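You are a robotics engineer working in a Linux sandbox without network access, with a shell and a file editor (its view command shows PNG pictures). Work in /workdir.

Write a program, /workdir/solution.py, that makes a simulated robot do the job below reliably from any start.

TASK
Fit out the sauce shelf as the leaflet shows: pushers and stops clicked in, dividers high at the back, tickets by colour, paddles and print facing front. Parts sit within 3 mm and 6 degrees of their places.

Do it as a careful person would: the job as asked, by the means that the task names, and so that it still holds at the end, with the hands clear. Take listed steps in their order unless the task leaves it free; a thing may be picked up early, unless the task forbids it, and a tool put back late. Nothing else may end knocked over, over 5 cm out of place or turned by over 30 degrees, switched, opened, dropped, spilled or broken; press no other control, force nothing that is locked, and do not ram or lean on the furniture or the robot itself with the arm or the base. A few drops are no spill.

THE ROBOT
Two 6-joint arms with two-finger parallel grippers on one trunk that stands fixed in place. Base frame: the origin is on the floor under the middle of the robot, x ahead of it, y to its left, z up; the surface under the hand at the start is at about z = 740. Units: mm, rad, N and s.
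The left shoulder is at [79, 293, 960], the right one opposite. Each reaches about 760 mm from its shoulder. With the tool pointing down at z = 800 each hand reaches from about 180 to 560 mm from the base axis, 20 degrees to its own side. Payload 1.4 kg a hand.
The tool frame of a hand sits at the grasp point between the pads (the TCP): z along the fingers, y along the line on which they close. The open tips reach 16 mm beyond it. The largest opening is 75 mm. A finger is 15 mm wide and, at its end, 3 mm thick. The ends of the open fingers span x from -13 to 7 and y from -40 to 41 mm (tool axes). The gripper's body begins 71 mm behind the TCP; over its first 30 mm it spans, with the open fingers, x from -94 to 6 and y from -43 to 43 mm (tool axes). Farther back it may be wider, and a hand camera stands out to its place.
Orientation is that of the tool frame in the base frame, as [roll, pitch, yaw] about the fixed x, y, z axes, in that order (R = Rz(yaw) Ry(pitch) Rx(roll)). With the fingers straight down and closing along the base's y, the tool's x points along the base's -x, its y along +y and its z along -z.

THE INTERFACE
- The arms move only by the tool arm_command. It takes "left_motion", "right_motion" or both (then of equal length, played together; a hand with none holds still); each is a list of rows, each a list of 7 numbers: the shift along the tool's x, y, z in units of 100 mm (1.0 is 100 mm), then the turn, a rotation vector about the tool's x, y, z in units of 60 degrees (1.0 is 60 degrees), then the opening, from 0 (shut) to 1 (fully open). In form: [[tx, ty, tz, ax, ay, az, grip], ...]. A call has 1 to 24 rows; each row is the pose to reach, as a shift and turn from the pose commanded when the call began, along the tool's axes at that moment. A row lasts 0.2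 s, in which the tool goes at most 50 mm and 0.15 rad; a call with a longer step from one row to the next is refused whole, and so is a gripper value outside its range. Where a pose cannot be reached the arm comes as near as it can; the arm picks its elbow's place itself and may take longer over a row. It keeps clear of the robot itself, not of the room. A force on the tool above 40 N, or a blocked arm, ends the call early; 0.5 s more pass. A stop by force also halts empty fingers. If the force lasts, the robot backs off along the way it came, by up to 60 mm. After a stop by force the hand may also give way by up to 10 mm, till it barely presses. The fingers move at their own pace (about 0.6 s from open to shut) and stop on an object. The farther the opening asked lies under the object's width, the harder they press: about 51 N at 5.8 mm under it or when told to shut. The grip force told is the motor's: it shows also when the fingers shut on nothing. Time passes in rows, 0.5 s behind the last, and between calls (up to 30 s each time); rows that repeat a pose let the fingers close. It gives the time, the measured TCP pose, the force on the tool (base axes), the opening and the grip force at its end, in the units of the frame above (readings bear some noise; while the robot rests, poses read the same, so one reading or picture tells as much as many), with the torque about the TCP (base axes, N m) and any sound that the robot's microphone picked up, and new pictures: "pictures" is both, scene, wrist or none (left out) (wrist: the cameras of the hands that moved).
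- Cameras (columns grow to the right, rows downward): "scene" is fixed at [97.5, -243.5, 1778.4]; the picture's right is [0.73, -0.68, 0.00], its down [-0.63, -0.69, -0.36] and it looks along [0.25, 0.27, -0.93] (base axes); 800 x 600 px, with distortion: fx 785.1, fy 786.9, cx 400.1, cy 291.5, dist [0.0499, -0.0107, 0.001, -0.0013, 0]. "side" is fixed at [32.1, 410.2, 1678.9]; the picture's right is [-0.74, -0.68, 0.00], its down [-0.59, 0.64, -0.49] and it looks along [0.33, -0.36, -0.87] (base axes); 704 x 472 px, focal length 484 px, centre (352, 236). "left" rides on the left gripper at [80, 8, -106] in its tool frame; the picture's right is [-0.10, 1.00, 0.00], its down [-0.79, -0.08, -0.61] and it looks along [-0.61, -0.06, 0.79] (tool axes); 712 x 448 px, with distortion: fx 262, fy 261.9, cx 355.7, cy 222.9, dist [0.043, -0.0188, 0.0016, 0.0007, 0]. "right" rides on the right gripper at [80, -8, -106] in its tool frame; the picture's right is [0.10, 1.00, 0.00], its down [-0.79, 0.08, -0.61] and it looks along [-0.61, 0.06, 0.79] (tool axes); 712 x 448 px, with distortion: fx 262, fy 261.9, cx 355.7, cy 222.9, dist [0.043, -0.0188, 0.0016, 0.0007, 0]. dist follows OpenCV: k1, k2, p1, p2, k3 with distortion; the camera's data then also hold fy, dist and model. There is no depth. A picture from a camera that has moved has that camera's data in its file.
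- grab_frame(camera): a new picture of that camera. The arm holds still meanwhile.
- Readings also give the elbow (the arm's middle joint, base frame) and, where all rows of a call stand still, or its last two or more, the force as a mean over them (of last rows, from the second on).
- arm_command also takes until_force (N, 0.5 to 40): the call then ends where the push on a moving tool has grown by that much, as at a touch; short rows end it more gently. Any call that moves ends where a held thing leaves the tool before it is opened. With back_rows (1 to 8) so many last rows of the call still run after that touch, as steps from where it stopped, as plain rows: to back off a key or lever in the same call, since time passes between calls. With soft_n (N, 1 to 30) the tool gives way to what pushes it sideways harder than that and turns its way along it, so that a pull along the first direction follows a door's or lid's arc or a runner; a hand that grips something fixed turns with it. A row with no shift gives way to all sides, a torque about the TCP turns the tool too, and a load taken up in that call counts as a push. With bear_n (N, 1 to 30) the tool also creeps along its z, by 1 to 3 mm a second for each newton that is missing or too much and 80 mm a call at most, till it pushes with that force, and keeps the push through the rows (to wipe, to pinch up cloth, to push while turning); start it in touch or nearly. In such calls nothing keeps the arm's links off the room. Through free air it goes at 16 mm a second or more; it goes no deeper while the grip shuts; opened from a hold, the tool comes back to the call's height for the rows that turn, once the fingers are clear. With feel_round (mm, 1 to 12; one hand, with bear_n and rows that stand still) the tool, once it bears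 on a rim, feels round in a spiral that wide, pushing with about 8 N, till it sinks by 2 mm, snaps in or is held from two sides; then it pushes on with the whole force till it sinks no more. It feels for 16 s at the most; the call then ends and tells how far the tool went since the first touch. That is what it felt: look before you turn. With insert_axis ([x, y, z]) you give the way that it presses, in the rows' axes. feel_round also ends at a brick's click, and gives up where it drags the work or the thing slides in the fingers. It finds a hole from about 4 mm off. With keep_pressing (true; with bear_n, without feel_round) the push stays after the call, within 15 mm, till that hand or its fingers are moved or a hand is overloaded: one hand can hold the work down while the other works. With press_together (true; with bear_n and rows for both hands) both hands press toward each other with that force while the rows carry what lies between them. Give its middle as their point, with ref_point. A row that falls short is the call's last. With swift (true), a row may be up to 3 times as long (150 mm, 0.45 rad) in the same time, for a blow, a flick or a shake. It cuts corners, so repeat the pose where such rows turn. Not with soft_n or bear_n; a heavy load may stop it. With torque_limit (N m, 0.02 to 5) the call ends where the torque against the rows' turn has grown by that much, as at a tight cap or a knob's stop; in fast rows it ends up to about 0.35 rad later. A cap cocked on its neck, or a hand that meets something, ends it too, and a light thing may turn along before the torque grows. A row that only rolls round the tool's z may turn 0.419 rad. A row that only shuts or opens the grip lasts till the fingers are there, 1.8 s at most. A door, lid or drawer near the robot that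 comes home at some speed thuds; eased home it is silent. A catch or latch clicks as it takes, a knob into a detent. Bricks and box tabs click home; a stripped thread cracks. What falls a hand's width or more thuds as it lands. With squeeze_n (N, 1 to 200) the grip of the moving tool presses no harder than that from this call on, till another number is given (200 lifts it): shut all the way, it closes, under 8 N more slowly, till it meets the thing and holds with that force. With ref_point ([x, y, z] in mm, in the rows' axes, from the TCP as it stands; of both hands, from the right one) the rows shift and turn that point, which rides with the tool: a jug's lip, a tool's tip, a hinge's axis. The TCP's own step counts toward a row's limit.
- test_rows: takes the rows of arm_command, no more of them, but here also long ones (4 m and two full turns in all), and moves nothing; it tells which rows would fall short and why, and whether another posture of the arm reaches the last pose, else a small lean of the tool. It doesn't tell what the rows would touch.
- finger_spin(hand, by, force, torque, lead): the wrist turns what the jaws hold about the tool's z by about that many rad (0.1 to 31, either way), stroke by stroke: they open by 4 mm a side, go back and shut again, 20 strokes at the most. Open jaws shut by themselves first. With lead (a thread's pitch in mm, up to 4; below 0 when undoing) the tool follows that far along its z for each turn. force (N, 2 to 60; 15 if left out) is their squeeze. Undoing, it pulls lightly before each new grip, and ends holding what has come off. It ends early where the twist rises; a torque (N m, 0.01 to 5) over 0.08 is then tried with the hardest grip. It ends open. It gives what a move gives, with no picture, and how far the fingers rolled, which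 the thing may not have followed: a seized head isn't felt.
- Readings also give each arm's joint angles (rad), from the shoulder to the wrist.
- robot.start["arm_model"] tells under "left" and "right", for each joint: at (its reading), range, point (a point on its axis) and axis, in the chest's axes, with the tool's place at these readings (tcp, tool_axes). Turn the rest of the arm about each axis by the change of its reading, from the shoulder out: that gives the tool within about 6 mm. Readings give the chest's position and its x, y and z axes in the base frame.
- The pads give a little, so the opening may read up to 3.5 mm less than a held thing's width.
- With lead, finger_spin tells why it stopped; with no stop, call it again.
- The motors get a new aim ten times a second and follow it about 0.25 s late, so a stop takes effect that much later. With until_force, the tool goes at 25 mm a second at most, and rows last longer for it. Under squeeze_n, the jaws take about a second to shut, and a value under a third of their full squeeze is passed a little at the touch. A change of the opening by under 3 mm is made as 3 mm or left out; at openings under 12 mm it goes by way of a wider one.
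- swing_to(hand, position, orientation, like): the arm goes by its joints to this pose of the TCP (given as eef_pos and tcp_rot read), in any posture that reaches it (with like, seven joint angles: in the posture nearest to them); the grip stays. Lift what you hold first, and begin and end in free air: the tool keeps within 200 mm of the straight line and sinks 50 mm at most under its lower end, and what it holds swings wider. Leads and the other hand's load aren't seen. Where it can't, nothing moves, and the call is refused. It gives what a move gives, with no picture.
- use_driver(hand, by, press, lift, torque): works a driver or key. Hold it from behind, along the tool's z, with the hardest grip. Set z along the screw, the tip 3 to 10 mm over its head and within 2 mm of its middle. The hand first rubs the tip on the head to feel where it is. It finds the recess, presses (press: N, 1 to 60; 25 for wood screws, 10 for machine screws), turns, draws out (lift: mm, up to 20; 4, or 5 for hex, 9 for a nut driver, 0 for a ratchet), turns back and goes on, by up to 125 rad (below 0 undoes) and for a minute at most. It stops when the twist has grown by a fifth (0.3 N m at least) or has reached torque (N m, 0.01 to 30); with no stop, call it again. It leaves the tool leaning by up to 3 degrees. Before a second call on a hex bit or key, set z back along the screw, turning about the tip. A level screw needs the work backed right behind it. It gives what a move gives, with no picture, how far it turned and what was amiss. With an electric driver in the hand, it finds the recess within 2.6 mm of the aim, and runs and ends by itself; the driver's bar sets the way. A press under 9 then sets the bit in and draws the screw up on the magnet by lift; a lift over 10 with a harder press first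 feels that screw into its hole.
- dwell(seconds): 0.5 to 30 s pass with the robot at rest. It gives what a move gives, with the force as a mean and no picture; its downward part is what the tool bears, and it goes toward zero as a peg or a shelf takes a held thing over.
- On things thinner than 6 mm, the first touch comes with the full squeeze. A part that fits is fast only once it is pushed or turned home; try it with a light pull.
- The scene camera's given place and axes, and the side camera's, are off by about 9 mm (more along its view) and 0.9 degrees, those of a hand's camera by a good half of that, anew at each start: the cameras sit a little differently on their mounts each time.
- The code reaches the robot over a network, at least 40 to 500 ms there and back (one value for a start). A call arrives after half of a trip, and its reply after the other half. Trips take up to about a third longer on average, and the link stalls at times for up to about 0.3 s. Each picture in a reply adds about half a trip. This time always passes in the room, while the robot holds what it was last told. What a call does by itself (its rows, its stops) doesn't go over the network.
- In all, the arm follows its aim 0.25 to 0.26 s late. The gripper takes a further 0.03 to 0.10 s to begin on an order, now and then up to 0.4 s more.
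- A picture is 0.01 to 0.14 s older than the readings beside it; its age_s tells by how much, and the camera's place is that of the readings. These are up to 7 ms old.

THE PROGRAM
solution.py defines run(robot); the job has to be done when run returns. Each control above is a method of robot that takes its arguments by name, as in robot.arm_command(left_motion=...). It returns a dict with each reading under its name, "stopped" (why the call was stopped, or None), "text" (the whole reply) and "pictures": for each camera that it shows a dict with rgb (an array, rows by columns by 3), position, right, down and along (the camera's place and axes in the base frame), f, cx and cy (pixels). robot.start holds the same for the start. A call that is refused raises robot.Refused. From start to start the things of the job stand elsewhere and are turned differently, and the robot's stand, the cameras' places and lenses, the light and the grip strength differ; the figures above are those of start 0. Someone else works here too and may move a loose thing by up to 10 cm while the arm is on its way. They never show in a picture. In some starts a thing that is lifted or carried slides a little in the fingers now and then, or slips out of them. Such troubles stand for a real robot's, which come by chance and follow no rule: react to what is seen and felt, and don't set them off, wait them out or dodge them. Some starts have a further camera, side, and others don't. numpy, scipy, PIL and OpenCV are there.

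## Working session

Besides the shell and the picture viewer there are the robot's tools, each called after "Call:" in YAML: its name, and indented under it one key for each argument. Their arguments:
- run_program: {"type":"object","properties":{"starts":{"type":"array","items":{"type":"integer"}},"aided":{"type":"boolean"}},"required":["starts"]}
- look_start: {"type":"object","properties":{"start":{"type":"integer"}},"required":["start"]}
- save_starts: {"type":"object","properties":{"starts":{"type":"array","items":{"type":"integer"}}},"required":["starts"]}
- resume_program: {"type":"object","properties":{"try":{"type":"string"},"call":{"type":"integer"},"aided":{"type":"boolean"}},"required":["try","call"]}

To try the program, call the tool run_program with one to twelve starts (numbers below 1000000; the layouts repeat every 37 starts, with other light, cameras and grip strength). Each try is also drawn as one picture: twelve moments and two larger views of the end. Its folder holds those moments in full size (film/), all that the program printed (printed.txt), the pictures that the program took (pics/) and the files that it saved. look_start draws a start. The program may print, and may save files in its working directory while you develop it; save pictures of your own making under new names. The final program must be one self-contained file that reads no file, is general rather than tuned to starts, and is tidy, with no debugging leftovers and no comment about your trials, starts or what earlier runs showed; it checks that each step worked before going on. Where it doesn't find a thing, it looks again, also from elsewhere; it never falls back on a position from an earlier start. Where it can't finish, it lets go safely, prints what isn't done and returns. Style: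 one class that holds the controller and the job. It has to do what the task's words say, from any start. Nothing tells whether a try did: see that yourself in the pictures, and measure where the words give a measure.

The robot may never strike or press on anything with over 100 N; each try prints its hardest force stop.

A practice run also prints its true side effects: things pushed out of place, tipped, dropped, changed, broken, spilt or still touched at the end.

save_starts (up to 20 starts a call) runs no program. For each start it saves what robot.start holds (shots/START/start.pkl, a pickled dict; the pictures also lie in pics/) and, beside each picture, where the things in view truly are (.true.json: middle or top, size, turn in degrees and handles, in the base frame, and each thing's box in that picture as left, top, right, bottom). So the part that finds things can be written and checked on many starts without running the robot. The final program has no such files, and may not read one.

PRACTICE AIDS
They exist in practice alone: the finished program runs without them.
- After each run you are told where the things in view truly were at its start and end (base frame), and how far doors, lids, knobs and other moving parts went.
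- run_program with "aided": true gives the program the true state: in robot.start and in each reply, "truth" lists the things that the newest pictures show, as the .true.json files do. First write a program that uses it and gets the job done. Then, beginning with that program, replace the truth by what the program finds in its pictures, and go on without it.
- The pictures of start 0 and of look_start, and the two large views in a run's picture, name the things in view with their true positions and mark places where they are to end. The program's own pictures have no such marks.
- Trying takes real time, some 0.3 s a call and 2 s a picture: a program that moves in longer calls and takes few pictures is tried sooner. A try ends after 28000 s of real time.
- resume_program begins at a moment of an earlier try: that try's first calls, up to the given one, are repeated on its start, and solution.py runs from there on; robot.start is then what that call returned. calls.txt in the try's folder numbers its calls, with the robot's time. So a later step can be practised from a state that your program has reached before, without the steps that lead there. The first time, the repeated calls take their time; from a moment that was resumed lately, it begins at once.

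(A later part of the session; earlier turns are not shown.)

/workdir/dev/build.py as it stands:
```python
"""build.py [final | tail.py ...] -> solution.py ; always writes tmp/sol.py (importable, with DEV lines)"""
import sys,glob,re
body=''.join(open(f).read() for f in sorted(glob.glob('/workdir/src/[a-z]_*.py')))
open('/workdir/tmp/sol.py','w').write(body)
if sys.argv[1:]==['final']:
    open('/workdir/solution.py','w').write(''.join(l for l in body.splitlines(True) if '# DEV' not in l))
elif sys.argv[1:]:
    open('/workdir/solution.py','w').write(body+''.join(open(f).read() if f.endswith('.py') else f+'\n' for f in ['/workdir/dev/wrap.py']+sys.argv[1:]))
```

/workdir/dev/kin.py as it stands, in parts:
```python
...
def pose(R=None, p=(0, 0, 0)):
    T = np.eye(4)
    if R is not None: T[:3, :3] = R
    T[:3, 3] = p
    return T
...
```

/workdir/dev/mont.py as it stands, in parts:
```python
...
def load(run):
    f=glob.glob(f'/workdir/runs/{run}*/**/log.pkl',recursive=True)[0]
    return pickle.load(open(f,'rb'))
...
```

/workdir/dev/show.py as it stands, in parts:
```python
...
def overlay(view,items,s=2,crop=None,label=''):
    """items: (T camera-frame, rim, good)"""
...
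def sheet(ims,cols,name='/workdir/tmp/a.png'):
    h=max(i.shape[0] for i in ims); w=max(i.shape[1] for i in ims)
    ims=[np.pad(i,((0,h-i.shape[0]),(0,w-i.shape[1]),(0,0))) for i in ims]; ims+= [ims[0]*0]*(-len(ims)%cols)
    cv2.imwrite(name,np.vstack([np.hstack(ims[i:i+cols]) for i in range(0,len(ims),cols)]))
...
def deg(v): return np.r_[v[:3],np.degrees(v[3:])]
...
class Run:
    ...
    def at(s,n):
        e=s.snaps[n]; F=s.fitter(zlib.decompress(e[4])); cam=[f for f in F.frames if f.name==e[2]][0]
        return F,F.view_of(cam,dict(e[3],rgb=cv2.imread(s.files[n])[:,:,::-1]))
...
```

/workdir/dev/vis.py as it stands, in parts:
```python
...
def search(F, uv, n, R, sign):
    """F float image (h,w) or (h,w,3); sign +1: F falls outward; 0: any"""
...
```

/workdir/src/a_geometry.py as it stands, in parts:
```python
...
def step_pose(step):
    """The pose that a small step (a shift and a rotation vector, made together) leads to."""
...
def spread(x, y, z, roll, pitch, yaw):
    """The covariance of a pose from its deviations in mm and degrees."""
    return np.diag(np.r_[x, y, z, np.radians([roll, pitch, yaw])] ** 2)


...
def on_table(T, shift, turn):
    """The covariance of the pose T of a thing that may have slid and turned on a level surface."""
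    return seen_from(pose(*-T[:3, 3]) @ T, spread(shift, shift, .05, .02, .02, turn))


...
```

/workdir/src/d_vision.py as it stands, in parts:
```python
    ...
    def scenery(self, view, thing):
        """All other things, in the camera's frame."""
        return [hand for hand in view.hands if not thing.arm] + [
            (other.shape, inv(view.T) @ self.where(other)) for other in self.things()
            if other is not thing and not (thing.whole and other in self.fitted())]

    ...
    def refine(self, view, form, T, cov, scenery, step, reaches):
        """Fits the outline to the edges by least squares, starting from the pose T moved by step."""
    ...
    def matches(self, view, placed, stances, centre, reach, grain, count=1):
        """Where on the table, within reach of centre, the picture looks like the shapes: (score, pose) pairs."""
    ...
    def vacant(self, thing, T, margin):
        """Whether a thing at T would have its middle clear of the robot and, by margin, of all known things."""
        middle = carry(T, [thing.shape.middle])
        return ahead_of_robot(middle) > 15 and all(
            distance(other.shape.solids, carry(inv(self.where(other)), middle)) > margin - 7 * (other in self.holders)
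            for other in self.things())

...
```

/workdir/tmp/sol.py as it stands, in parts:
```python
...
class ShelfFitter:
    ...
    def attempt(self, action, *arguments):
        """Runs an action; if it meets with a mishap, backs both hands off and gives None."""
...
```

```bash
cd /workdir && export OMP_NUM_THREADS=1 && cat dev/x4.py | head -40; python - <<'E'
import json
print(json.load(open('/workdir/shots/0/pics/000_scene.true.json')) if __import__('os').path.exists('/workdir/shots/0/pics/000_scene.true.json') else __import__('glob').glob('/workdir/shots/0/**',recursive=True))
E
```

```text
def hook(F):
    def drop(s, arm):
        s.lifts = getattr(s, "lifts", []) + [arm.load.name]
        if getattr(arm.load, "dropped", False) or s.lifts.count(arm.load.name) != s.when.get(arm.load.name, 1): return ShelfFitter.lift(s, arm)
        arm.load.dropped = True
        s.glide(arm, pose(z=22) @ s.where(arm.hand), 6)
        s.glide(arm, pose(*s.random.choice([-1, 1], 2) * s.random.uniform(4, 9, 2), s.random.uniform(10, 30)) @ s.where(arm.hand))
        pivot = pose(*s.where(arm.hand)[:3, 3]); a = s.random.choice([-1, 1]) * s.random.uniform(6, 14)
        s.glide(arm, pivot @ (pose(pitch=a) if arm.grasp.width > 20 else pose(roll=a / 2)) @ inv(pivot) @ s.where(arm.hand))
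        s.open_to(arm, arm.grasp.width + 14); s.glide(arm, pose(z=30) @ s.where(arm.hand)); s.open_to(arm, 0)
        raise RuntimeError("dropped on purpose")
    Dev.lift = drop
def main(F):
    hook(F)
    if not RESUME:
        F.take_stock()
        rng = F.random = np.random.default_rng(int(abs(F.left.errors[0, 3]) * 1e7))
        F.when = dict(divider=rng.integers(1, 5), stop=rng.integers(1, 4), ticket=rng.integers(1, 4), pusher=rng.integers(1, 4))
        steps = dict(s=F.steps[3 + rng.integers(3)], d=F.steps[6 + rng.integers(4)], t=F.steps[10 + rng.integers(3)], h=F.steps[13])
        
        F.steps = [steps[k] for k in WHICH] if WHICH.islower() else [st for st in F.steps if st.parts[0].name[0].upper() in WHICH]
    F.work()
{'time_s': 0.0, 'things': [{'name': 'lane divider', 'centre': [400.0, 281.0, 775.0], 'size': [5.0, 208.0, 68.0], 'yaw': -90.0, 'tilt': 0, 'foot_top_z': [741.0, 809.0], 'box': [246, 124, 356, 212]}, {'name': 'lane divider', 'centre': [400.0, 323.0, 775.0], 'size': [5.0, 208.0, 68.0], 'yaw': -90.0, 'tilt': 0, 'foot_top_z': [741.0, 809.0], 'box': [228, 129, 307, 193]}, {'name': 'lane divider', 'centre': [400.0, 365.0, 775.0], 'size': [5.0, 208.0, 68.0], 'yaw': -90.0, 'tilt': 0, 'foot_top_z': [741.0, 809.0], 'box': [209, 117, 277, 174]}, {'name': 'lane divider', 'centre': [400.0, 407.0, 775.0], 'size': [5.0, 208.0, 68.0], 'yaw': -90.0, 'tilt': 0, 'foot_top_z': [741.0, 809.0], 'box': [192, 53, 300, 156]}, {'name': 'marinara ticket', 'centre': [465.0, -283.0, 758.0], 'size': [56.0, 5.0, 36.0], 'yaw': -90.0, 'tilt': 0, 'foot_top_z': [740.0, 776.0], 'box': [599, 394, 638, 432]}, {'name': 'pesto ticket', 'centre': [525.0, -283.0, 758.0], 'size': [56.0, 5.0, 36.0], 'yaw': -90.0, 'tilt': 0, 'foot_top_z': [740.0, 776.0], 'box': [629, 365, 669, 402]}, {'name':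 'alfredo ticket', 'centre': [405.0, -283.0, 758.0], 'size': [56.0, 5.0, 36.0], 'yaw': -90.0, 'tilt': 0, 'foot_top_z': [740.0, 776.0], 'box': [567, 426, 607, 464]}, {'name': 'header sign', 'centre': [400.0, 453.0, 800.0], 'size': [200.0, 10.0, 120.0], 'yaw': 0.0, 'tilt': 0, 'foot_top_z': [740.0, 860.0], 'box': [158, 44, 281, 134]}, {'name': 'pusher', 'centre': [302.0, -149.0, 769.0], 'size': [52.0, 39.0, 58.0], 'yaw': -97.0, 'tilt': 0, 'foot_top_z': [740.0, 798.0], 'box': [434, 402, 476, 449]}, {'name': 'front stop', 'centre': [405.0, -187.0, 766.0], 'size': [60.0, 5.0, 52.0], 'yaw': -90.0, 'tilt': 0, 'foot_top_z': [740.0, 792.0], 'box': [515, 368, 555, 411]}, {'name': 'pusher', 'centre': [259.0, -238.0, 769.0], 'size': [52.0, 39.0, 58.0], 'yaw': -63.0, 'tilt': 0, 'foot_top_z': [740.0, 798.0], 'box': [457, 478, 501, 521]}, {'name': 'front stop', 'centre': [465.0, -187.0, 766.0], 'size': [60.0, 5.0, 52.0], 'yaw': -90.0, 'tilt': 0, 'foot_top_z': [740.0, 792.0], 'box': [545, 339, 586, 381]}, {'name': 'pusher', 'centre': [307.0, -332.0, 759.0], 'size': [52.0, 39.0, 58.0], 'yaw': -147.0, 'tilt': 90, 'foot_top_z': [740.0, 779.0], 'box': [534, 502, 592, 556]}, {'name': 'front stop', 'centre': [525.0, -187.0, 766.0], 'size': [60.0, 5.0, 52.0], 'yaw': -90.0, 'tilt': 0, 'foot_top_z': [740.0, 792.0], 'box': [575, 310, 617, 352]}, {'name': 'sauce shelf', 'centre': [410.0, 60.0, 752.0], 'size': [300.0, 230.0, 24.0], 'yaw': -90.0, 'tilt': 0, 'foot_top_z': [740.0, 764.0], 'box': [280, 147, 543, 396]}, {'name': 'punch carrier', 'centre': [445.0, -685.0, 751.0], 'size': [256.0, 112.0, 22.0], 'yaw': -90.0, 'tilt': 0, 'foot_top_z': [740.0, 762.0], 'box': [789, 562, 810, 576]}]}
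```

```bash
cd /workdir && export OMP_NUM_THREADS=1 && cat > solution.py <<'E'
def run(robot):
    for cam in ("scene",):
        r = robot.grab_frame(camera=cam)
        t = r["truth"]
        for x in (t["things"] if isinstance(t, dict) else t):
            if x["name"] in ("header sign", "pesto ticket", "sauce shelf leaflet"): print(x["name"], x["centre"], x["tilt"])
E
```

```text
(no output)
```

Call:
resume_program:
  try: "056_start3721"
  call: 737
  aided: true

```text
start 3721: the program ran to its end; ended at 1109 s after 1 calls; force stops 0; side effects: lanes base is still touched; picture: runs/057_start3721/film.png
truly, at the start (base frame, mm): lane divider middle [500.0, 281.0, 775.0], turned -90.0 degrees; lane divider middle [500.0, 323.0, 775.0], turned -90.0 degrees; lane divider middle [500.0, 365.0, 775.0], turned -90.0 degrees; lane divider middle [500.0, 407.0, 775.0], turned -90.0 degrees; marinara ticket middle [565.0, -283.0, 758.0], turned -90.0 degrees; pesto ticket middle [625.0, -283.0, 758.0], turned -90.0 degrees; alfredo ticket middle [505.0, -283.0, 758.0], turned -90.0 degrees; header sign middle [500.0, 453.0, 800.0], turned 0.0 degrees; pusher middle [361.0, -161.0, 759.0], turned 112.0 degrees; front stop middle [505.0, -187.0, 766.0], turned -90.0 degrees; pusher middle [387.0, -253.0, 769.0], turned -89.0 degrees; front stop middle [565.0, -187.0, 766.0], turned -90.0 degrees; pusher middle [420.0, -346.0, 769.0], turned -85.0 degrees; front stop middle [625.0, -187.0, 766.0], turned -90.0 degrees; sauce shelf middle [510.0, 60.0, 752.0], turned -90.0 degrees
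truly, at the end (base frame, mm): lane divider middle [472.0, -71.0, 785.0], turned -89.0 degrees; lane divider middle [472.0, 16.0, 785.0], turned -89.0 degrees; lane divider middle [471.0, 104.0, 785.0], turned -89.0 degrees; lane divider middle [469.0, 192.0, 785.0], turned -89.0 degrees; marinara ticket middle [364.0, 146.0, 768.0], turned -89.0 degrees; pesto ticket middle [365.0, 58.0, 768.0], turned -90.0 degrees; alfredo ticket middle [366.0, -30.0, 768.0], turned -90.0 degrees; header sign middle [578.0, 61.0, 810.0], turned -89.0 degrees; pusher middle [518.0, -27.0, 783.0], turned -89.0 degrees; front stop middle [391.0, 147.0, 776.0], turned -90.0 degrees; pusher middle [516.0, 149.0, 783.0], turned -89.0 degrees; front stop middle [392.0, 59.0, 776.0], turned -90.0 degrees; pusher middle [517.0, 61.0, 783.0], turned -89.0 degrees; front stop middle [393.0, -29.0, 776.0], turned -89.0 degrees; sauce shelf middle [471.0, 60.0, 752.0], turned -89.0 degrees; punch carrier middle [545.0, -685.0, 751.0], turned -90.0 degrees
truly, parts that move: brown pizza box left front ear turns from 90 (shut) to 0 (open) degrees: 0 at the start, 0 to 0 on the way, 0 at the end
pesto ticket [365.0, 58.0, 768.0] 0
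header sign [578.0, 61.0, 810.0] 6
```

Call:
resume_program:
  try: "056_start3721"
  call: 716
  aided: true

```text
start 3721: the program ran to its end; ended at 1066 s after 1 calls; force stops 0; side effects: none; picture: runs/058_start3721/film.png
truly, at the start (base frame, mm): lane divider middle [500.0, 281.0, 775.0], turned -90.0 degrees; lane divider middle [500.0, 323.0, 775.0], turned -90.0 degrees; lane divider middle [500.0, 365.0, 775.0], turned -90.0 degrees; lane divider middle [500.0, 407.0, 775.0], turned -90.0 degrees; marinara ticket middle [565.0, -283.0, 758.0], turned -90.0 degrees; pesto ticket middle [625.0, -283.0, 758.0], turned -90.0 degrees; alfredo ticket middle [505.0, -283.0, 758.0], turned -90.0 degrees; header sign middle [500.0, 453.0, 800.0], turned 0.0 degrees; pusher middle [361.0, -161.0, 759.0], turned 112.0 degrees; front stop middle [505.0, -187.0, 766.0], turned -90.0 degrees; pusher middle [387.0, -253.0, 769.0], turned -89.0 degrees; front stop middle [565.0, -187.0, 766.0], turned -90.0 degrees; pusher middle [420.0, -346.0, 769.0], turned -85.0 degrees; front stop middle [625.0, -187.0, 766.0], turned -90.0 degrees; sauce shelf middle [510.0, 60.0, 752.0], turned -90.0 degrees
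truly, at the end (base frame, mm): lane divider middle [467.0, -72.0, 785.0], turned -89.0 degrees; lane divider middle [466.0, 15.0, 785.0], turned -89.0 degrees; lane divider middle [465.0, 104.0, 785.0], turned -89.0 degrees; lane divider middle [464.0, 192.0, 785.0], turned -89.0 degrees; marinara ticket middle [359.0, 146.0, 768.0], turned -89.0 degrees; pesto ticket middle [360.0, 58.0, 768.0], turned -90.0 degrees; alfredo ticket middle [361.0, -30.0, 768.0], turned -89.0 degrees; header sign middle [567.0, 61.0, 810.0], turned -89.0 degrees; pusher middle [513.0, -28.0, 783.0], turned -89.0 degrees; front stop middle [386.0, 147.0, 776.0], turned -90.0 degrees; pusher middle [510.0, 148.0, 783.0], turned -89.0 degrees; front stop middle [387.0, 59.0, 776.0], turned -90.0 degrees; pusher middle [511.0, 60.0, 783.0], turned -89.0 degrees; front stop middle [388.0, -29.0, 776.0], turned -89.0 degrees; sauce shelf middle [466.0, 60.0, 752.0], turned -89.0 degrees; sauce shelf leaflet middle [804.0, 192.0, 873.0], turned -86.0 degrees
truly, parts that move: brown pizza box left front ear turns from 90 (shut) to 0 (open) degrees: 0 at the start, 0 to 0 on the way, 0 at the end
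pesto ticket [360.0, 58.0, 768.0] 0
header sign [567.0, 61.0, 810.0] 0
sauce shelf leaflet [804.0, 192.0, 873.0] 0
```

```bash
cd /workdir; ls runs/057_start3721 runs/057_start3721/pics runs/058_start3721/pics | head -40; grep -h "sits header" runs/05[34]*/log.txt | cut -c1-80 | paste - - | head -50
```

```text
runs/057_start3721:
calls.txt
film
film.png
pics
printed.txt
solution.py

runs/057_start3721/pics:
797_left.json
797_left.png
798_scene.json
798_scene.png

runs/058_start3721/pics:
775_left.json
775_left.png
776_scene.json
776_scene.png
[651] sits header0 [-0.34 -0.3  -0.33] [ 0.2  -0.14 -0.12]	[661] sits header0 [-2.29  0.01  0.96] [ 0.07 -1.81 -0.02]
[694] sits header0 [-2.09  0.04  0.97] [ 0.11 -1.71  0.04]	[659] sits header0 [-0.01  0.82  1.66] [-0.57  0.27 -0.02]
[669] sits header0 [-1.79 -0.37  0.55] [ 0.08 -1.26  0.23]	[704] sits header0 [-3.37 -0.46  1.84] [ 0.44 -2.48  0.35]
[604] sits header0 [-0.38 -0.55  1.05] [ 0.36 -0.24 -0.12]	[614] sits header0 [-1.15  0.05  0.09] [ 0.12 -1.08 -0.07]
[670] sits header0 [-0.32 -0.15 -0.22] [ 0.08 -0.03  0.17]	[680] sits header0 [-2.07 -0.26  0.78] [ 0.16 -1.46  0.15]
[716] sits header0 [-1.89 -0.42  0.61] [ 0.39 -1.51  0.22]	[619] sits header0 [-0.14 -0.06 -0.2 ] [ 0.14 -0.08  0.17]
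[629] sits header0 [-1.56 -0.37  0.39] [ 0.22 -1.23  0.22]	[675] sits header0 [-1.68 -0.07  0.81] [ 0.06 -1.4   0.39]
[743] sits header0 [-0.25 -0.99 -1.14] [ 0.66 -0.01 -0.34]	[753] sits header0 [-2.29 -0.19  0.92] [ 0.23 -1.67  0.15]
[782] sits header0 [-2.38 -0.57  0.91] [ 0.37 -1.81  0.22]	[817] sits header0 [ 0.14 -0.06 -0.08] [ 0.05  0.14 -0.04]
[827] sits header0 [-1.96 -0.28  0.92] [ 0.3  -1.59  0.08]	[606] sits header0 [-0.74 -0.02 -0.15] [ 0.04 -0.24 -0.02]
[616] sits header0 [-2.13 -0.2   0.53] [ 0.23 -1.57 -0.09]	[617] sits header0 [-0.13 -0.34 -0.19] [ 0.22 -0.08  0.06]
[627] sits header0 [-1.21 -0.34  0.62] [ 0.17 -1.05  0.04]	[662] sits header0 [ 1.01 -0.24  2.61] [ 0.14  0.32 -0.49]
[672] sits header0 [-1.42 -0.25  0.56] [ 0.18 -1.03  0.17]	[716] sits header0 [-2.07 -0.55  0.82] [ 0.39 -1.56  0.4 ]
[680] sits header0 [ 0.29 -0.7  -0.55] [ 0.46  0.23 -0.01]	[690] sits header0 [-0.89 -0.04 -0.01] [ 0.04 -0.59  0.14]
[732] sits header0 [-1.05 -0.42  0.4 ] [ 0.28 -0.79  0.24]	[687] sits header0 [ 0.01 -1.82  1.18] [ 1.18 -0.19 -0.44]
[697] sits header0 [-1.79 -0.03  0.55] [ 0.18 -1.26  0.05]	[744] sits header0 [-1.74 -0.46  0.77] [ 0.31 -1.28  0.28]
[750] sits header0 [ 0.14 -0.69 -1.06] [ 0.46 -0.03 -0.12]	[760] sits header0 [-1.22  0.1   0.58] [ 0.12 -1.12 -0.  ]
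[653] sits header0 [-0.04  0.45 -1.1 ] [-0.28  0.1  -0.02]	[663] sits header0 [-0.61  0.2  -0.16] [-0.08 -0.4  -0.22]
[710] sits header0 [-0.41 -2.84  1.11] [ 1.85 -0.35 -0.26]	[719] sits header0 [-0.93  0.24 -0.06] [-0.04 -0.57 -0.06]
[748] sits header0 [ 0.18  0.24 -0.94] [-0.15  0.24  0.1 ]	[758] sits header0 [-0.29 -0.36 -0.19] [ 0.09 -0.18  0.28]
[802] sits header0 [-1.01 -0.4   0.01] [ 0.12 -0.68  0.16]	[668] sits header0 [-0.36  0.   -1.19] [-0.03 -0.3  -0.1 ]
[678] sits header0 [-0.98  0.05  0.05] [-0.02 -0.61  0.03]	[606] sits header0 [ 0.12  0.8  -0.55] [-0.55  0.03 -0.08]
[616] sits header0 [-0.54  0.34 -0.09] [-0.11 -0.25 -0.12]	[651] sits header0 [-0.73  0.02 -0.08] [ 0.05 -0.34 -0.06]
[584] sits header0 [-0.34  0.17 -1.21] [-0.21 -0.23 -0.07]	[594] sits header0 [-1.68 -0.29  0.48] [ 0.05 -1.26  0.13]
[623] sits header0 [-1.33 -0.16  0.26] [ 0.07 -1.    0.  ]	[695] sits header0 [-0.33 -0.5  -0.87] [ 0.37 -0.13 -0.12]
[705] sits header0 [-0.79 -0.08  0.02] [-0.04 -0.56 -0.07]	[737] sits header0 [-1.21 -0.01  0.16] [ 0.01 -0.82  0.15]
[714] sits header0 [ 0.77 -1.14 -2.45] [0.75 0.47 0.65]	[724] sits header0 [-0.77  0.27  0.2 ] [-0.12 -0.54  0.1 ]
[763] sits header0 [-1.04  0.19  0.23] [-0.04 -0.67  0.05]	[604] sits header0 [-0.45 -1.34 -2.28] [ 0.93 -0.31 -0.05]
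[613] sits header0 [-0.73  0.33 -0.19] [-0.1  -0.41 -0.07]	[647] sits header0 [-0.82  0.06 -0.09] [-0.03 -0.47  0.03]
[646] sits header0 [-0.26  0.09 -0.82] [-0.09 -0.08 -0.04]	[656] sits header0 [-0.98  0.25 -0.2 ] [-0.07 -0.68 -0.11]
[691] sits header0 [-1.17 -0.19 -0.03] [ 0.11 -0.79  0.11]	[528] sits header0 [ 0.13  0.67 -0.78] [-0.46  0.07 -0.08]
[537] sits header0 [-0.92  0.22  0.23] [ 0.   -0.74 -0.18]	[572] sits header0 [ 0.05 -0.32 -0.2 ] [ 0.06 -0.01 -0.06]
[582] sits header0 [-0.96  0.02  0.13] [-0.08 -0.66  0.04]	
```

Call:
resume_program:
  try: "056_start3721"
  call: 734
  aided: true

```text
start 3721: the program ran to its end; ended at 1106 s after 1 calls; force stops 0; side effects: none; picture: runs/059_start3721/film.png
truly, at the start (base frame, mm): lane divider middle [500.0, 281.0, 775.0], turned -90.0 degrees; lane divider middle [500.0, 323.0, 775.0], turned -90.0 degrees; lane divider middle [500.0, 365.0, 775.0], turned -90.0 degrees; lane divider middle [500.0, 407.0, 775.0], turned -90.0 degrees; marinara ticket middle [565.0, -283.0, 758.0], turned -90.0 degrees; pesto ticket middle [625.0, -283.0, 758.0], turned -90.0 degrees; alfredo ticket middle [505.0, -283.0, 758.0], turned -90.0 degrees; header sign middle [500.0, 453.0, 800.0], turned 0.0 degrees; pusher middle [361.0, -161.0, 759.0], turned 112.0 degrees; front stop middle [505.0, -187.0, 766.0], turned -90.0 degrees; pusher middle [387.0, -253.0, 769.0], turned -89.0 degrees; front stop middle [565.0, -187.0, 766.0], turned -90.0 degrees; pusher middle [420.0, -346.0, 769.0], turned -85.0 degrees; front stop middle [625.0, -187.0, 766.0], turned -90.0 degrees; sauce shelf middle [510.0, 60.0, 752.0], turned -90.0 degrees
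truly, at the end (base frame, mm): lane divider middle [467.0, -72.0, 785.0], turned -89.0 degrees; lane divider middle [466.0, 15.0, 785.0], turned -89.0 degrees; lane divider middle [465.0, 104.0, 785.0], turned -89.0 degrees; lane divider middle [464.0, 192.0, 785.0], turned -89.0 degrees; marinara ticket middle [359.0, 146.0, 768.0], turned -89.0 degrees; pesto ticket middle [360.0, 58.0, 768.0], turned -90.0 degrees; alfredo ticket middle [361.0, -30.0, 768.0], turned -89.0 degrees; header sign middle [567.0, 61.0, 810.0], turned -89.0 degrees; pusher middle [513.0, -28.0, 783.0], turned -89.0 degrees; front stop middle [386.0, 147.0, 776.0], turned -90.0 degrees; pusher middle [510.0, 148.0, 783.0], turned -89.0 degrees; front stop middle [387.0, 59.0, 776.0], turned -90.0 degrees; pusher middle [511.0, 60.0, 783.0], turned -89.0 degrees; front stop middle [388.0, -29.0, 776.0], turned -89.0 degrees; sauce shelf middle [466.0, 60.0, 752.0], turned -89.0 degrees; punch carrier middle [545.0, -685.0, 751.0], turned -90.0 degrees
truly, parts that move: brown pizza box left front ear turns from 90 (shut) to 0 (open) degrees: 0 at the start, 0 to 0 on the way, 0 at the end
pesto ticket [360.0, 58.0, 768.0] 0
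header sign [567.0, 61.0, 810.0] 0
```

```bash
cd /workdir && python - <<'E'
L=[l.split() for l in open('/workdir/runs/056_start3706/calls.txt')]
for i in range(0,300,60):
    print(L[i][0],L[i][1],''.join({'arm_command':'a','dwell':'.','grab_frame':'G','swing_to':'S'}[l[3]] for l in L[i:i+60]))
E
```

```text
1 4.8 aa.G.G.G.G.G.Ga.Ga.Ga.Gaa.Ga.Ga.Gaa.Ga.Ga.Gaa.Ga.Ga.Gaa.Ga.G
61 173.8 a.Gaaaaaaa.G.G.G.Ga.Ga.Ga.Gaa.Ga.Ga.Gaa.Ga.Ga.Gaa.Ga.Ga.Ga.G
121 325.4 a.Ga.Ga.Gaaa.Ga.Ga.Ga.Gaaaa.Gaaaaa.Ga.Ga.Gaaaaaa.Gaaa.Gaaa.G
181 426.5 aaa.Gaaaaaaaaa.Gaaa.Gaaaaa.Gaaa.Gaaaaaaaa.Gaaaa.Gaa.Gaaa.Gaa
241 515.9 a.Gaaaaaaaaa.Gaaaa.Gaaaa.Gaaa.Gaaaaaaaaaa.Gaaaa.Gaa.Gaaa.Gaa
```

```bash
cd /workdir && export OMP_NUM_THREADS=1 && cat > dev/x6.py <<'E'

def main(F):
    for thing in F.holders: F.attempt(F.find, thing)
E
python dev/build.py dev/x6.py
```

```text
(no output)
```

Call:
run_program:
  starts: [3706]

```text
start 3706: the program ran to its end; ended at 190 s after 69 calls; force stops 0; side effects: none; picture: runs/060_start3706/film.png
truly, at the start (base frame, mm): lane divider middle [400.0, 231.0, 775.0], turned -90.0 degrees; lane divider middle [400.0, 273.0, 775.0], turned -90.0 degrees; lane divider middle [400.0, 315.0, 775.0], turned -90.0 degrees; lane divider middle [400.0, 357.0, 775.0], turned -90.0 degrees; marinara ticket middle [465.0, -333.0, 758.0], turned -90.0 degrees; pesto ticket middle [525.0, -333.0, 758.0], turned -90.0 degrees; alfredo ticket middle [405.0, -333.0, 758.0], turned -90.0 degrees; header sign middle [400.0, 403.0, 800.0], turned 0.0 degrees; pusher middle [330.0, -209.0, 769.0], turned -90.0 degrees; front stop middle [405.0, -237.0, 766.0], turned -90.0 degrees; pusher middle [241.0, -276.0, 769.0], turned -105.0 degrees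; front stop middle [465.0, -237.0, 766.0], turned -90.0 degrees; pusher middle [248.0, -380.0, 769.0], turned -110.0 degrees; front stop middle [525.0, -237.0, 766.0], turned -90.0 degrees; sauce shelf middle [410.0, 10.0, 752.0], turned -90.0 degrees; sauce shelf leaflet middle [690.0, -46.0, 873.0], turned -88.0 degrees
truly, at the end (base frame, mm): lane divider middle [400.0, 231.0, 775.0], turned -90.0 degrees; lane divider middle [400.0, 273.0, 775.0], turned -90.0 degrees; lane divider middle [400.0, 315.0, 775.0], turned -90.0 degrees; lane divider middle [400.0, 357.0, 775.0], turned -90.0 degrees; marinara ticket middle [465.0, -333.0, 758.0], turned -90.0 degrees; pesto ticket middle [525.0, -333.0, 758.0], turned -90.0 degrees; alfredo ticket middle [405.0, -333.0, 758.0], turned -90.0 degrees; header sign middle [400.0, 403.0, 800.0], turned 0.0 degrees; pusher middle [330.0, -209.0, 769.0], turned -90.0 degrees; front stop middle [405.0, -237.0, 766.0], turned -90.0 degrees; pusher middle [241.0, -276.0, 769.0], turned -105.0 degrees; front stop middle [465.0, -237.0, 766.0], turned -90.0 degrees; pusher middle [248.0, -380.0, 769.0], turned -110.0 degrees; front stop middle [525.0, -237.0, 766.0], turned -90.0 degrees; sauce shelf middle [410.0, 10.0, 752.0], turned -90.0 degrees; sauce shelf leaflet middle [690.0, -46.0, 873.0], turned -88.0 degrees
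Mishap: a rack is nowhere to be seen
calls 69 robot t 190.1 real 143 in calls 80
```

```bash
cd /workdir && cat runs/060_start3706/log.txt | cut -c1-160 | head -70; ls runs/060_start3706/pics | grep png; cat dev/pics.py
```

```text
[4]    try shelf0 [430.9  16.  740. ] [0. 0. 1.] 0.82 0.96
[4]   fit shelf0 OK  sh 0.96 n 1059 blur 15.3 chi 2 [ 1.15  3.79 11.06  0.36 -0.39  0.37]
[6]    try rack0 [ 487. -280.  740.] [0. 0. 1.] 0.75 1.00
[6]   fit rack0 OK  sh 1.00 n 164 blur 5.2 chi 0 [ 0.84 -0.14 -0.14  0.02  0.01  0.63]
[17]   fit shelf0 OK  sh 0.92 n 303 blur 42.1 chi 5 [-27.5   -5.96 -14.02  -2.28   0.79   0.16]
[17]   fit rack0 OK  sh 0.97 n 99 blur 4.8 chi 2 [-7.28  0.47 -0.54  0.1   0.07 -0.72]
[20]   fit rack0 OK  sh 0.93 n 61 blur 4.9 chi 3 [-5.57 -5.59  1.02 -0.29  0.07 -0.39]
[20]   fit shelf0 OK  sh 0.96 n 1004 blur 2.5 chi 8 [ 0.9  -1.04 -6.29 -0.65 -0.5   0.11]
[23]   fit rack0 OK  sh 1.00 n 113 blur 3.8 chi 0 [-0.08 -0.05 -0.96 -0.05  0.13 -0.06]
[23]   fit shelf0 OK  sh 0.78 n 144 blur 0.4 chi 0 [ 0.26  0.09  0.2   0.03 -0.04 -0.04]
[23]    try pusher0 [ 258.43 -267.72  740.  ] [0. 0. 1.] 0.74 0.71
[23]    try pusher0 [ 346.65 -202.    740.  ] [0. 0. 1.] 0.81 0.97
[23]    try pusher0 [ 322.76 -206.    762.  ] [1. 0. 0.] 0.66 0.63
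[23]    try pusher0 [ 335.76 -204.67  740.  ] [0. 0. 1.] 0.60 0.55
[23]    try pusher0 [ 335.76 -205.33  740.  ] [0. 0. 1.] 0.59 0.59
[23]   fit pusher0 OK  sh 0.94 n 65 blur 4.5 chi 1 [-4.19 -2.21 -0.44  0.06 -0.05 -0.72]
[23]    try pusher1 [ 258.43 -267.72  740.  ] [0. 0. 1.] 0.74 0.71
[23]    try pusher1 [ 258.43 -375.72  740.  ] [0. 0. 1.] 0.69 0.78
[23]   fit pusher1 OK  sh 0.78 n 162 blur 9.3 chi 1 [ 2.05 -1.93  0.43 -0.07 -0.03 -3.85]
[23]    try pusher2 [ 258.43 -267.72  740.  ] [0. 0. 1.] 0.75 0.70
[23]    try pusher2 [ 260.71 -268.71  740.  ] [0. 0. 1.] 0.63 0.55
[23]   fit pusher2 OK  sh 0.82 n 153 blur 5.8 chi 2 [-3.69 -4.34  0.35 -0.06 -0.03 -0.29]
[27]   fit shelf0 OK  sh 1.00 n 68 blur 3.2 chi 0 [-0.17  0.79 -0.35  0.03  0.    0.06]
[27]   fit rack0 OK  sh 1.00 n 122 blur 0.8 chi 2 [ 0.22 -0.4  -0.28  0.08  0.01 -0.  ]
[30]   fit rack0 OK  sh 1.00 n 123 blur 2.2 chi 1 [-0.13  0.53 -0.62  0.06  0.09 -0.02]
[30]   fit shelf0 OK  sh 0.93 n 575 blur 0.6 chi 2 [-0.26  0.04 -0.02 -0.1   0.05  0.  ]
[33]   fit rack0 OK  sh 1.00 n 114 blur 1.8 chi 1 [-0.62  0.4  -0.37 -0.01  0.05  0.07]
[33]   fit shelf0 OK  sh 0.98 n 529 blur 0.4 chi 1 [ 0.14  0.07 -0.16  0.04 -0.04 -0.06]
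[37]   fit shelf0 OK  sh 0.92 n 976 blur 2.3 chi 4 [-2.15  2.58 -0.3   0.28  0.1   0.06]
[37]   fit rack0 OK  sh 1.00 n 119 blur 0.3 chi 0 [-0.11 -0.11  0.05  0.01  0.01 -0.  ]
[40]   fit shelf0 OK  sh 0.94 n 937 blur 1.6 chi 2 [-1.16 -0.68 -0.17  0.07  0.15 -0.11]
[40]   fit rack0 OK  sh 1.00 n 45 blur 0.4 chi 1 [-0.07 -0.01 -0.22  0.02  0.05  0.  ]
[43]   fit shelf0 OK  sh 0.93 n 779 blur 1.6 chi 3 [-0.72  0.34 -0.34  0.2   0.14 -0.07]
[47]   fit shelf0 BAD sh 0.67 n 134 blur 20.1 chi 7 [-29.28 -23.28  19.01   0.05  -0.97  -4.38]
[50]   fit shelf0 OK  sh 0.94 n 1009 blur 27.3 chi 14 [-26.8  -31.35   7.76  -2.25  -3.05  -5.17]
[50]   fit rack0 OK  sh 1.00 n 48 blur 0.7 chi 0 [-0.39  0.03 -0.22  0.02  0.02 -0.04]
[53]   fit shelf0 OK  sh 0.95 n 409 blur 7.6 chi 13 [-0.33  6.32  4.14  0.21  0.16  0.11]
[53]    try rack1 [403. 320. 740.] [0. 0. 1.] 0.49 0.67
[57]   fit shelf0 OK  sh 0.95 n 582 blur 2.5 chi 5 [ 2.96 -3.4  -0.13 -0.19  0.13  0.26]
[57]   fit rack0 OK  sh 1.00 n 25 blur 0.2 chi 0 [ 0.04 -0.    0.07 -0.01  0.    0.  ]
[60]   fit shelf0 OK  sh 0.97 n 627 blur 2.1 chi 2 [ 0.5  -0.81  0.39 -0.02 -0.24 -0.18]
[60]   fit rack0 OK  sh 1.00 n 31 blur 0.2 chi 1 [-0.26 -0.02 -0.15  0.01  0.03 -0.02]
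[63]   fit shelf0 OK  sh 0.99 n 106 blur 2.4 chi 2 [-0.72  1.75 -1.45  0.22  0.12  0.01]
[63]    try rack1 [396. 319. 740.] [0. 0. 1.] 0.67 0.63
[63] MISHAP a rack is nowhere to be seen
000_left.png
000_right.png
000_scene.png
000_side.png
005_scene.png
007_scene.png
009_scene.png
011_side.png
013_scene.png
015_side.png
019_right.png
023_right.png
027_right.png
032_right.png
036_right.png
040_right.png
045_right.png
049_right.png
053_right.png
058_left.png
062_left.png
066_left.png
071_left.png
075_left.png
078_left.png
"""pics.py RUN FROM COUNT [W] : contact sheet of a run's pictures -> tmp/a.png"""
import cv2,numpy as np,glob,sys
num=lambda f:int(f.split('/')[-1].split('_')[0])
fs=[f for f in sorted(glob.glob('/workdir/runs/%s*/pics/*.png'%sys.argv[1]),key=num) if num(f)>=int(sys.argv[2])][:int(sys.argv[3])]
w=int(sys.argv[4]) if sys.argv[4:] else 300; h=w*448//712; c=1200//w; im=[]
for f in fs:
    i=cv2.resize(cv2.imread(f),(w,h),interpolation=cv2.INTER_AREA); cv2.putText(i,f.split('/')[-1][:-4],(2,12),0,.45,(0,0,255),1); im.append(i)
im+=[im[0]*0]*(-len(im)%c)
cv2.imwrite('/workdir/tmp/a.png',np.vstack([np.hstack(im[i:i+c]) for i in range(0,len(im),c)]))
```

```bash
cd /workdir && mkdir -p tmp/keep && cp -r runs/060_start3706 tmp/keep/ && python - <<'E'
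import cv2,numpy as np
d='/workdir/runs/060_start3706/pics/'
im=[cv2.resize(cv2.imread(d+f+'.png'),(600,400),interpolation=cv2.INTER_AREA) for f in ['013_scene','015_side','062_left','066_left','075_left','078_left']]
cv2.imwrite('/workdir/tmp/a.png',np.vstack([np.hstack(im[i:i+2]) for i in (0,2,4)]))
E
cat dev/show.py | head -40; ls dev tmp/*.py
```

```text
import sys; sys.path[:0]=['/workdir/tmp','/workdir/dev']
from sol import *
np.set_printoptions(precision=2,suppress=True,linewidth=200)
def overlay(view,items,s=2,crop=None,label=''):
    """items: (T camera-frame, rim, good)"""
    im=cv2.resize(view.image[:,:,::-1],None,fx=s,fy=s,interpolation=cv2.INTER_CUBIC).clip(0,255).astype(np.uint8); U=[]
    for T,rim,good in items:
        uv=project(view,carry(T,rim.points)); U.append(uv)
        for k,u in enumerate((uv+.5)*s-.5): cv2.circle(im,(int(u[0]*8),int(u[1]*8)),7,(255,255,0) if good is None else (0,255,0) if good[k] else (255,0,255),-1,cv2.LINE_AA,3)
    if crop:
        c=(U[0].min(0)+U[0].max(0))/2*s; im=cv2.getRectSubPix(im,crop,(int(c[0])+.5,int(c[1])+.5))
    if view.camera.name in('left','right'): im=im[::-1,::-1].copy()
    cv2.putText(im,label,(3,14),0,.5,(0,0,0),3); cv2.putText(im,label,(3,14),0,.5,(0,255,255),1)
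    return im
def sheet(ims,cols,name='/workdir/tmp/a.png'):
    h=max(i.shape[0] for i in ims); w=max(i.shape[1] for i in ims)
    ims=[np.pad(i,((0,h-i.shape[0]),(0,w-i.shape[1]),(0,0))) for i in ims]; ims+= [ims[0]*0]*(-len(ims)%cols)
    cv2.imwrite(name,np.vstack([np.hstack(ims[i:i+cols]) for i in range(0,len(ims),cols)]))
def pusher_T(t):
    T=pose(yaw=t['yaw']+90,pitch=-90 if t['tilt'] else 0); return pose(*t['centre'])@T@pose(2.5,0,-29)
def deg(v): return np.r_[v[:3],np.degrees(v[3:])]
import pickle,glob,zlib,os
class Run:
    def __init__(s,name):
        s.dir=sorted(glob.glob(f'/workdir/runs/{name}*'))[0]; d=pickle.load(open(s.dir+'/log.pkl','rb')); s.start=d['start']; s.log=d['log']; s.marks=d['marks']
        s.snaps={e[1]:e for e in s.log if e[0]=='snap'}
        files=[f for f in sorted(glob.glob(s.dir+'/pics/*.png'),key=lambda f:int(os.path.basename(f).split('_')[0])) if not os.path.basename(f).startswith('000')]
        s.files=dict(zip(s.snaps,files[-len(s.snaps):]))
    def fitter(s,b):
        F=ShelfFitter(Record(start=s.start)); forms=[f.shape for f in F.frames]; F.__dict__.update(pickle.loads(b))
        for f,x in zip(F.frames,forms): f.shape=x; f.whole=None
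        F.record(F.steps[0], F.steps[0].fitted)
        for a in F.arms: a.hand.shape=hand_shape(F.reading[a.side+'_finger_gap'],a.sense)
        F.label=lambda t:t.name; F.notes=[]; F.note=lambda *a:F.notes.append(a); return F
    def at(s,n):
        e=s.snaps[n]; F=s.fitter(zlib.decompress(e[4])); cam=[f for f in F.frames if f.name==e[2]][0]
        return F,F.view_of(cam,dict(e[3],rgb=cv2.imread(s.files[n])[:,:,::-1]))
    def show(s,n,scale=1,crop=None,first=None):
        F,v=s.at(n); fits=[e for e in s.log if e[0]=='fit' and e[1]==n]; fits=list({e[2]:e for e in fits}.values())
        if first: fits.sort(key=lambda e:not e[2].startswith(first))
tmp/cr.py
tmp/e.py
tmp/ed1.py
tmp/ed2.py
tmp/ed3.py
tmp/final_056.py
tmp/plot.py
tmp/resume.py
tmp/sol.py
tmp/summ.py
tmp/t.py
tmp/t1.py
tmp/t10.py
tmp/t11.py
tmp/t2.py
tmp/t3.py
tmp/t4.py
tmp/t5.py
tmp/t6.py
tmp/t7.py
tmp/t8.py
tmp/t9.py
tmp/u1.py
tmp/u2.py
tmp/u3.py
tmp/u4.py
tmp/u5.py
tmp/v1.py
tmp/v2.py
tmp/v3.py
tmp/v4.py
tmp/v5.py
tmp/v6.py
tmp/w1.py
tmp/w2.py
tmp/w3.py
tmp/w4.py
tmp/w5.py
tmp/w6.py

dev:
base.py
big.py
bigplan.py
bigwhy.py
build.py
cam.py
dims.py
drops.py
dry.py
e1.py
e2.py
e3.py
e4.py
e5.py
e6.py
ed.py
ev
faces.py
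fallen.py
kin.py
lg
mont.py
noplan.py
pics.py
prior.py
replay.py
replay_slid.py
resume.py
seats.py
show.py
sits.py
state.py
tries.py
vis.py
wig.py
wrap.py
x1.py
x2.py
x3.py
x4.py
x5.py
x6.py
zoom.py
```

View /workdir/tmp/a.png

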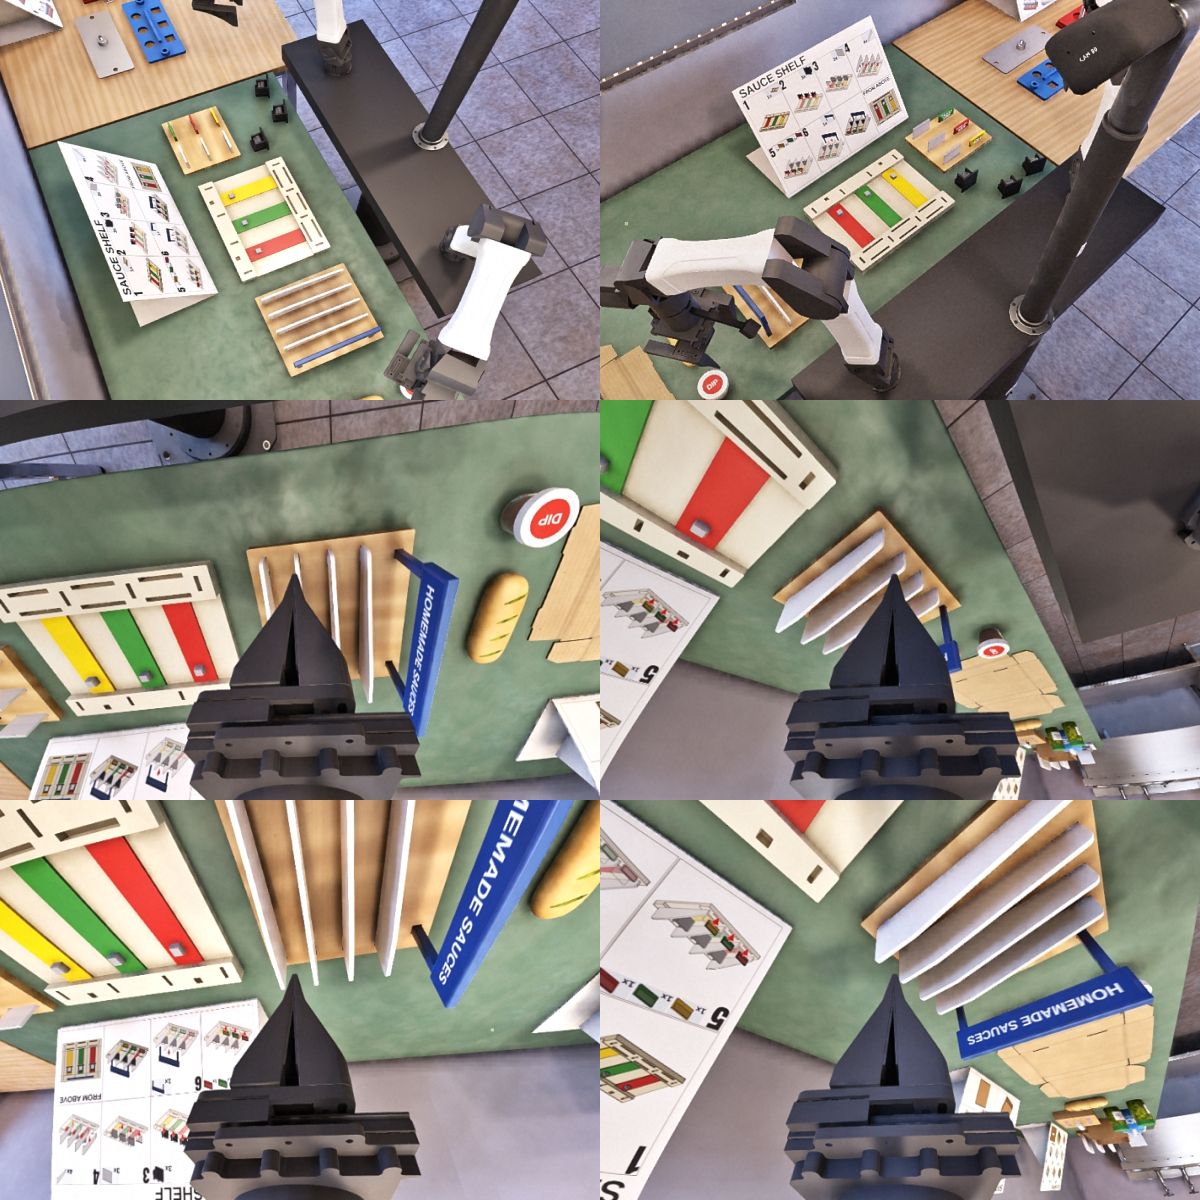

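```bash
cd /workdir && export OMP_NUM_THREADS=1 && cat > tmp/r1.py <<'E'
import sys; sys.path[:0]=['/workdir/dev']
from show import *
R=Run('060')
F,v=R.at(8); thing=F.long_rack
print(v.T[:3,3])
placed = [(thing.shape, np.eye(4))] + [(part.shape, part.T) for part in F.parts if part.parent is thing]
m=sorted(F.matches(v,placed,[pose(yaw=yaw) for yaw in (-14, 0, 14)],np.array((470,0)),500,4,6),key=lambda m:-m[0])
for s,T in m[:10]: print(round(float(s),2),T[:3,3],T[1,0].round(2),F.vacant(thing,T,15))
print(F.search([v],thing,(470,0),500))
for n in F.notes:
    if n[0]=='try': print(n[2][:3,3],n[2][1,0].round(2),n[3],n[4])
T=m[0][1]
cov = on_table(T, 4, 6) + spread(2, 2, 2, .5, .5, .5)
fit=F.refine(v, thing.shape, inv(v.T) @ T, cov, F.scenery(v, thing), np.zeros(6), (8, 5, 3, 2.5))
print(fit.share,fit.count,deg(fit.step))
sheet([overlay(v,[(inv(v.T)@T@step_pose(fit.step),fit.rim,fit.good)],3,(700,700))],1)
E
python tmp/r1.py
```

```text
[ 534.35  473.26 2038.03]
0.28 [ 486. -444.  740.] 0.0 True
0.26 [ 282. -472.  740.] 0.0 True
0.26 [ 446. -448.  740.] 0.0 True
0.26 [ 530. -444.  740.] 0.0 True
0.25 [ 374. -472.  740.] 0.0 True
0.25 [418. 368. 740.] 0.0 True
0.23 [ 274. -452.  740.] 0.24 True
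0.22 [ 514. -452.  740.] 0.24 True
0.22 [ 466. -452.  740.] -0.24 True
0.22 [ 286. -460.  740.] -0.24 True
False
[ 495. -429.  740.] 0.09 0.3547895 0
[ 462. -423.  740.] -0.34 0.21130908 0
[ 258. -448.  740.] 0.34 0.16261749 0
[ 279. -448.  740.] -0.09 0.112180986 0
[ 464. -430.  740.] 0.09 0.34164792 0
[ 455. -424.  740.] -0.34 0.2295475 0
[ 506. -429.  740.] 0.09 0.33555454 0
[ 506. -426.  740.] -0.34 0.19083957 0
[ 398. -448.  740.] 0.0 0.17422509 0
0.37777777777777777 180 [  4.63 -11.19   2.6   -0.19  -0.07  -2.37]
```

View /workdir/tmp/a.png

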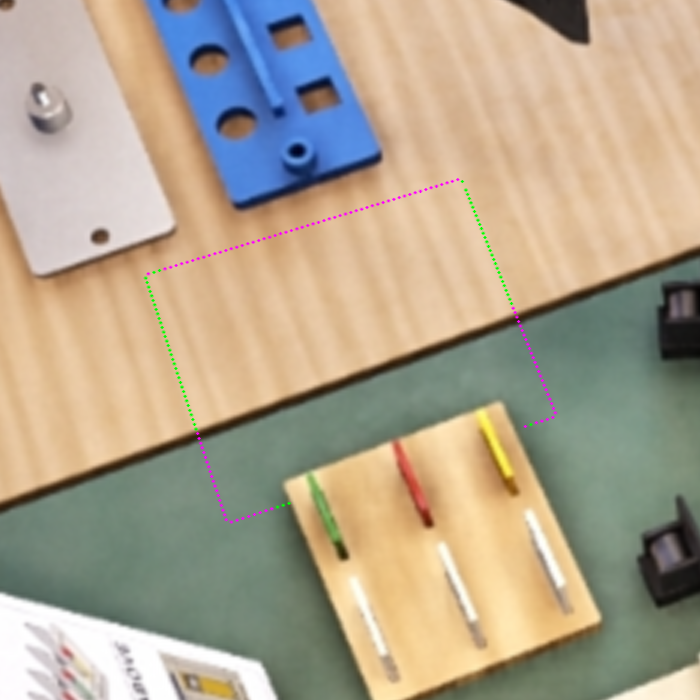

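```bash
cd /workdir && export OMP_NUM_THREADS=1 && cat > tmp/r2.py <<'E'
import sys; sys.path[:0]=['/workdir/dev']
from show import *
import sol
R=Run('060')
F,v=R.at(8); thing=F.long_rack
placed = [(thing.shape, np.eye(4))] + [(part.shape, part.T) for part in F.parts if part.parent is thing]
got=[]; old=sol.likeness
def spy(g,m,k): s=old(g,m,k); got.append((g,m,k,s.copy())); return s
sol.likeness=spy
F.matches(v,placed,[pose()],np.array((470,0)),500,4,6)
g,m,k,s=got[0]; print(g.shape,m.shape,s.shape,s.max())
f=lambda a:((a-1.1)*220).clip(0,255).astype(np.uint8)[:,:,::-1]
sheet([cv2.resize(x,None,fx=2,fy=2,interpolation=0) for x in (f(g),f(m*k[...,None]),np.dstack([(s*300+128).clip(0,255).astype(np.uint8)]*3))],3)
E
python tmp/r2.py
```

```text
(319, 319, 3) (69, 69, 3) (251, 251) 0.28174913
```

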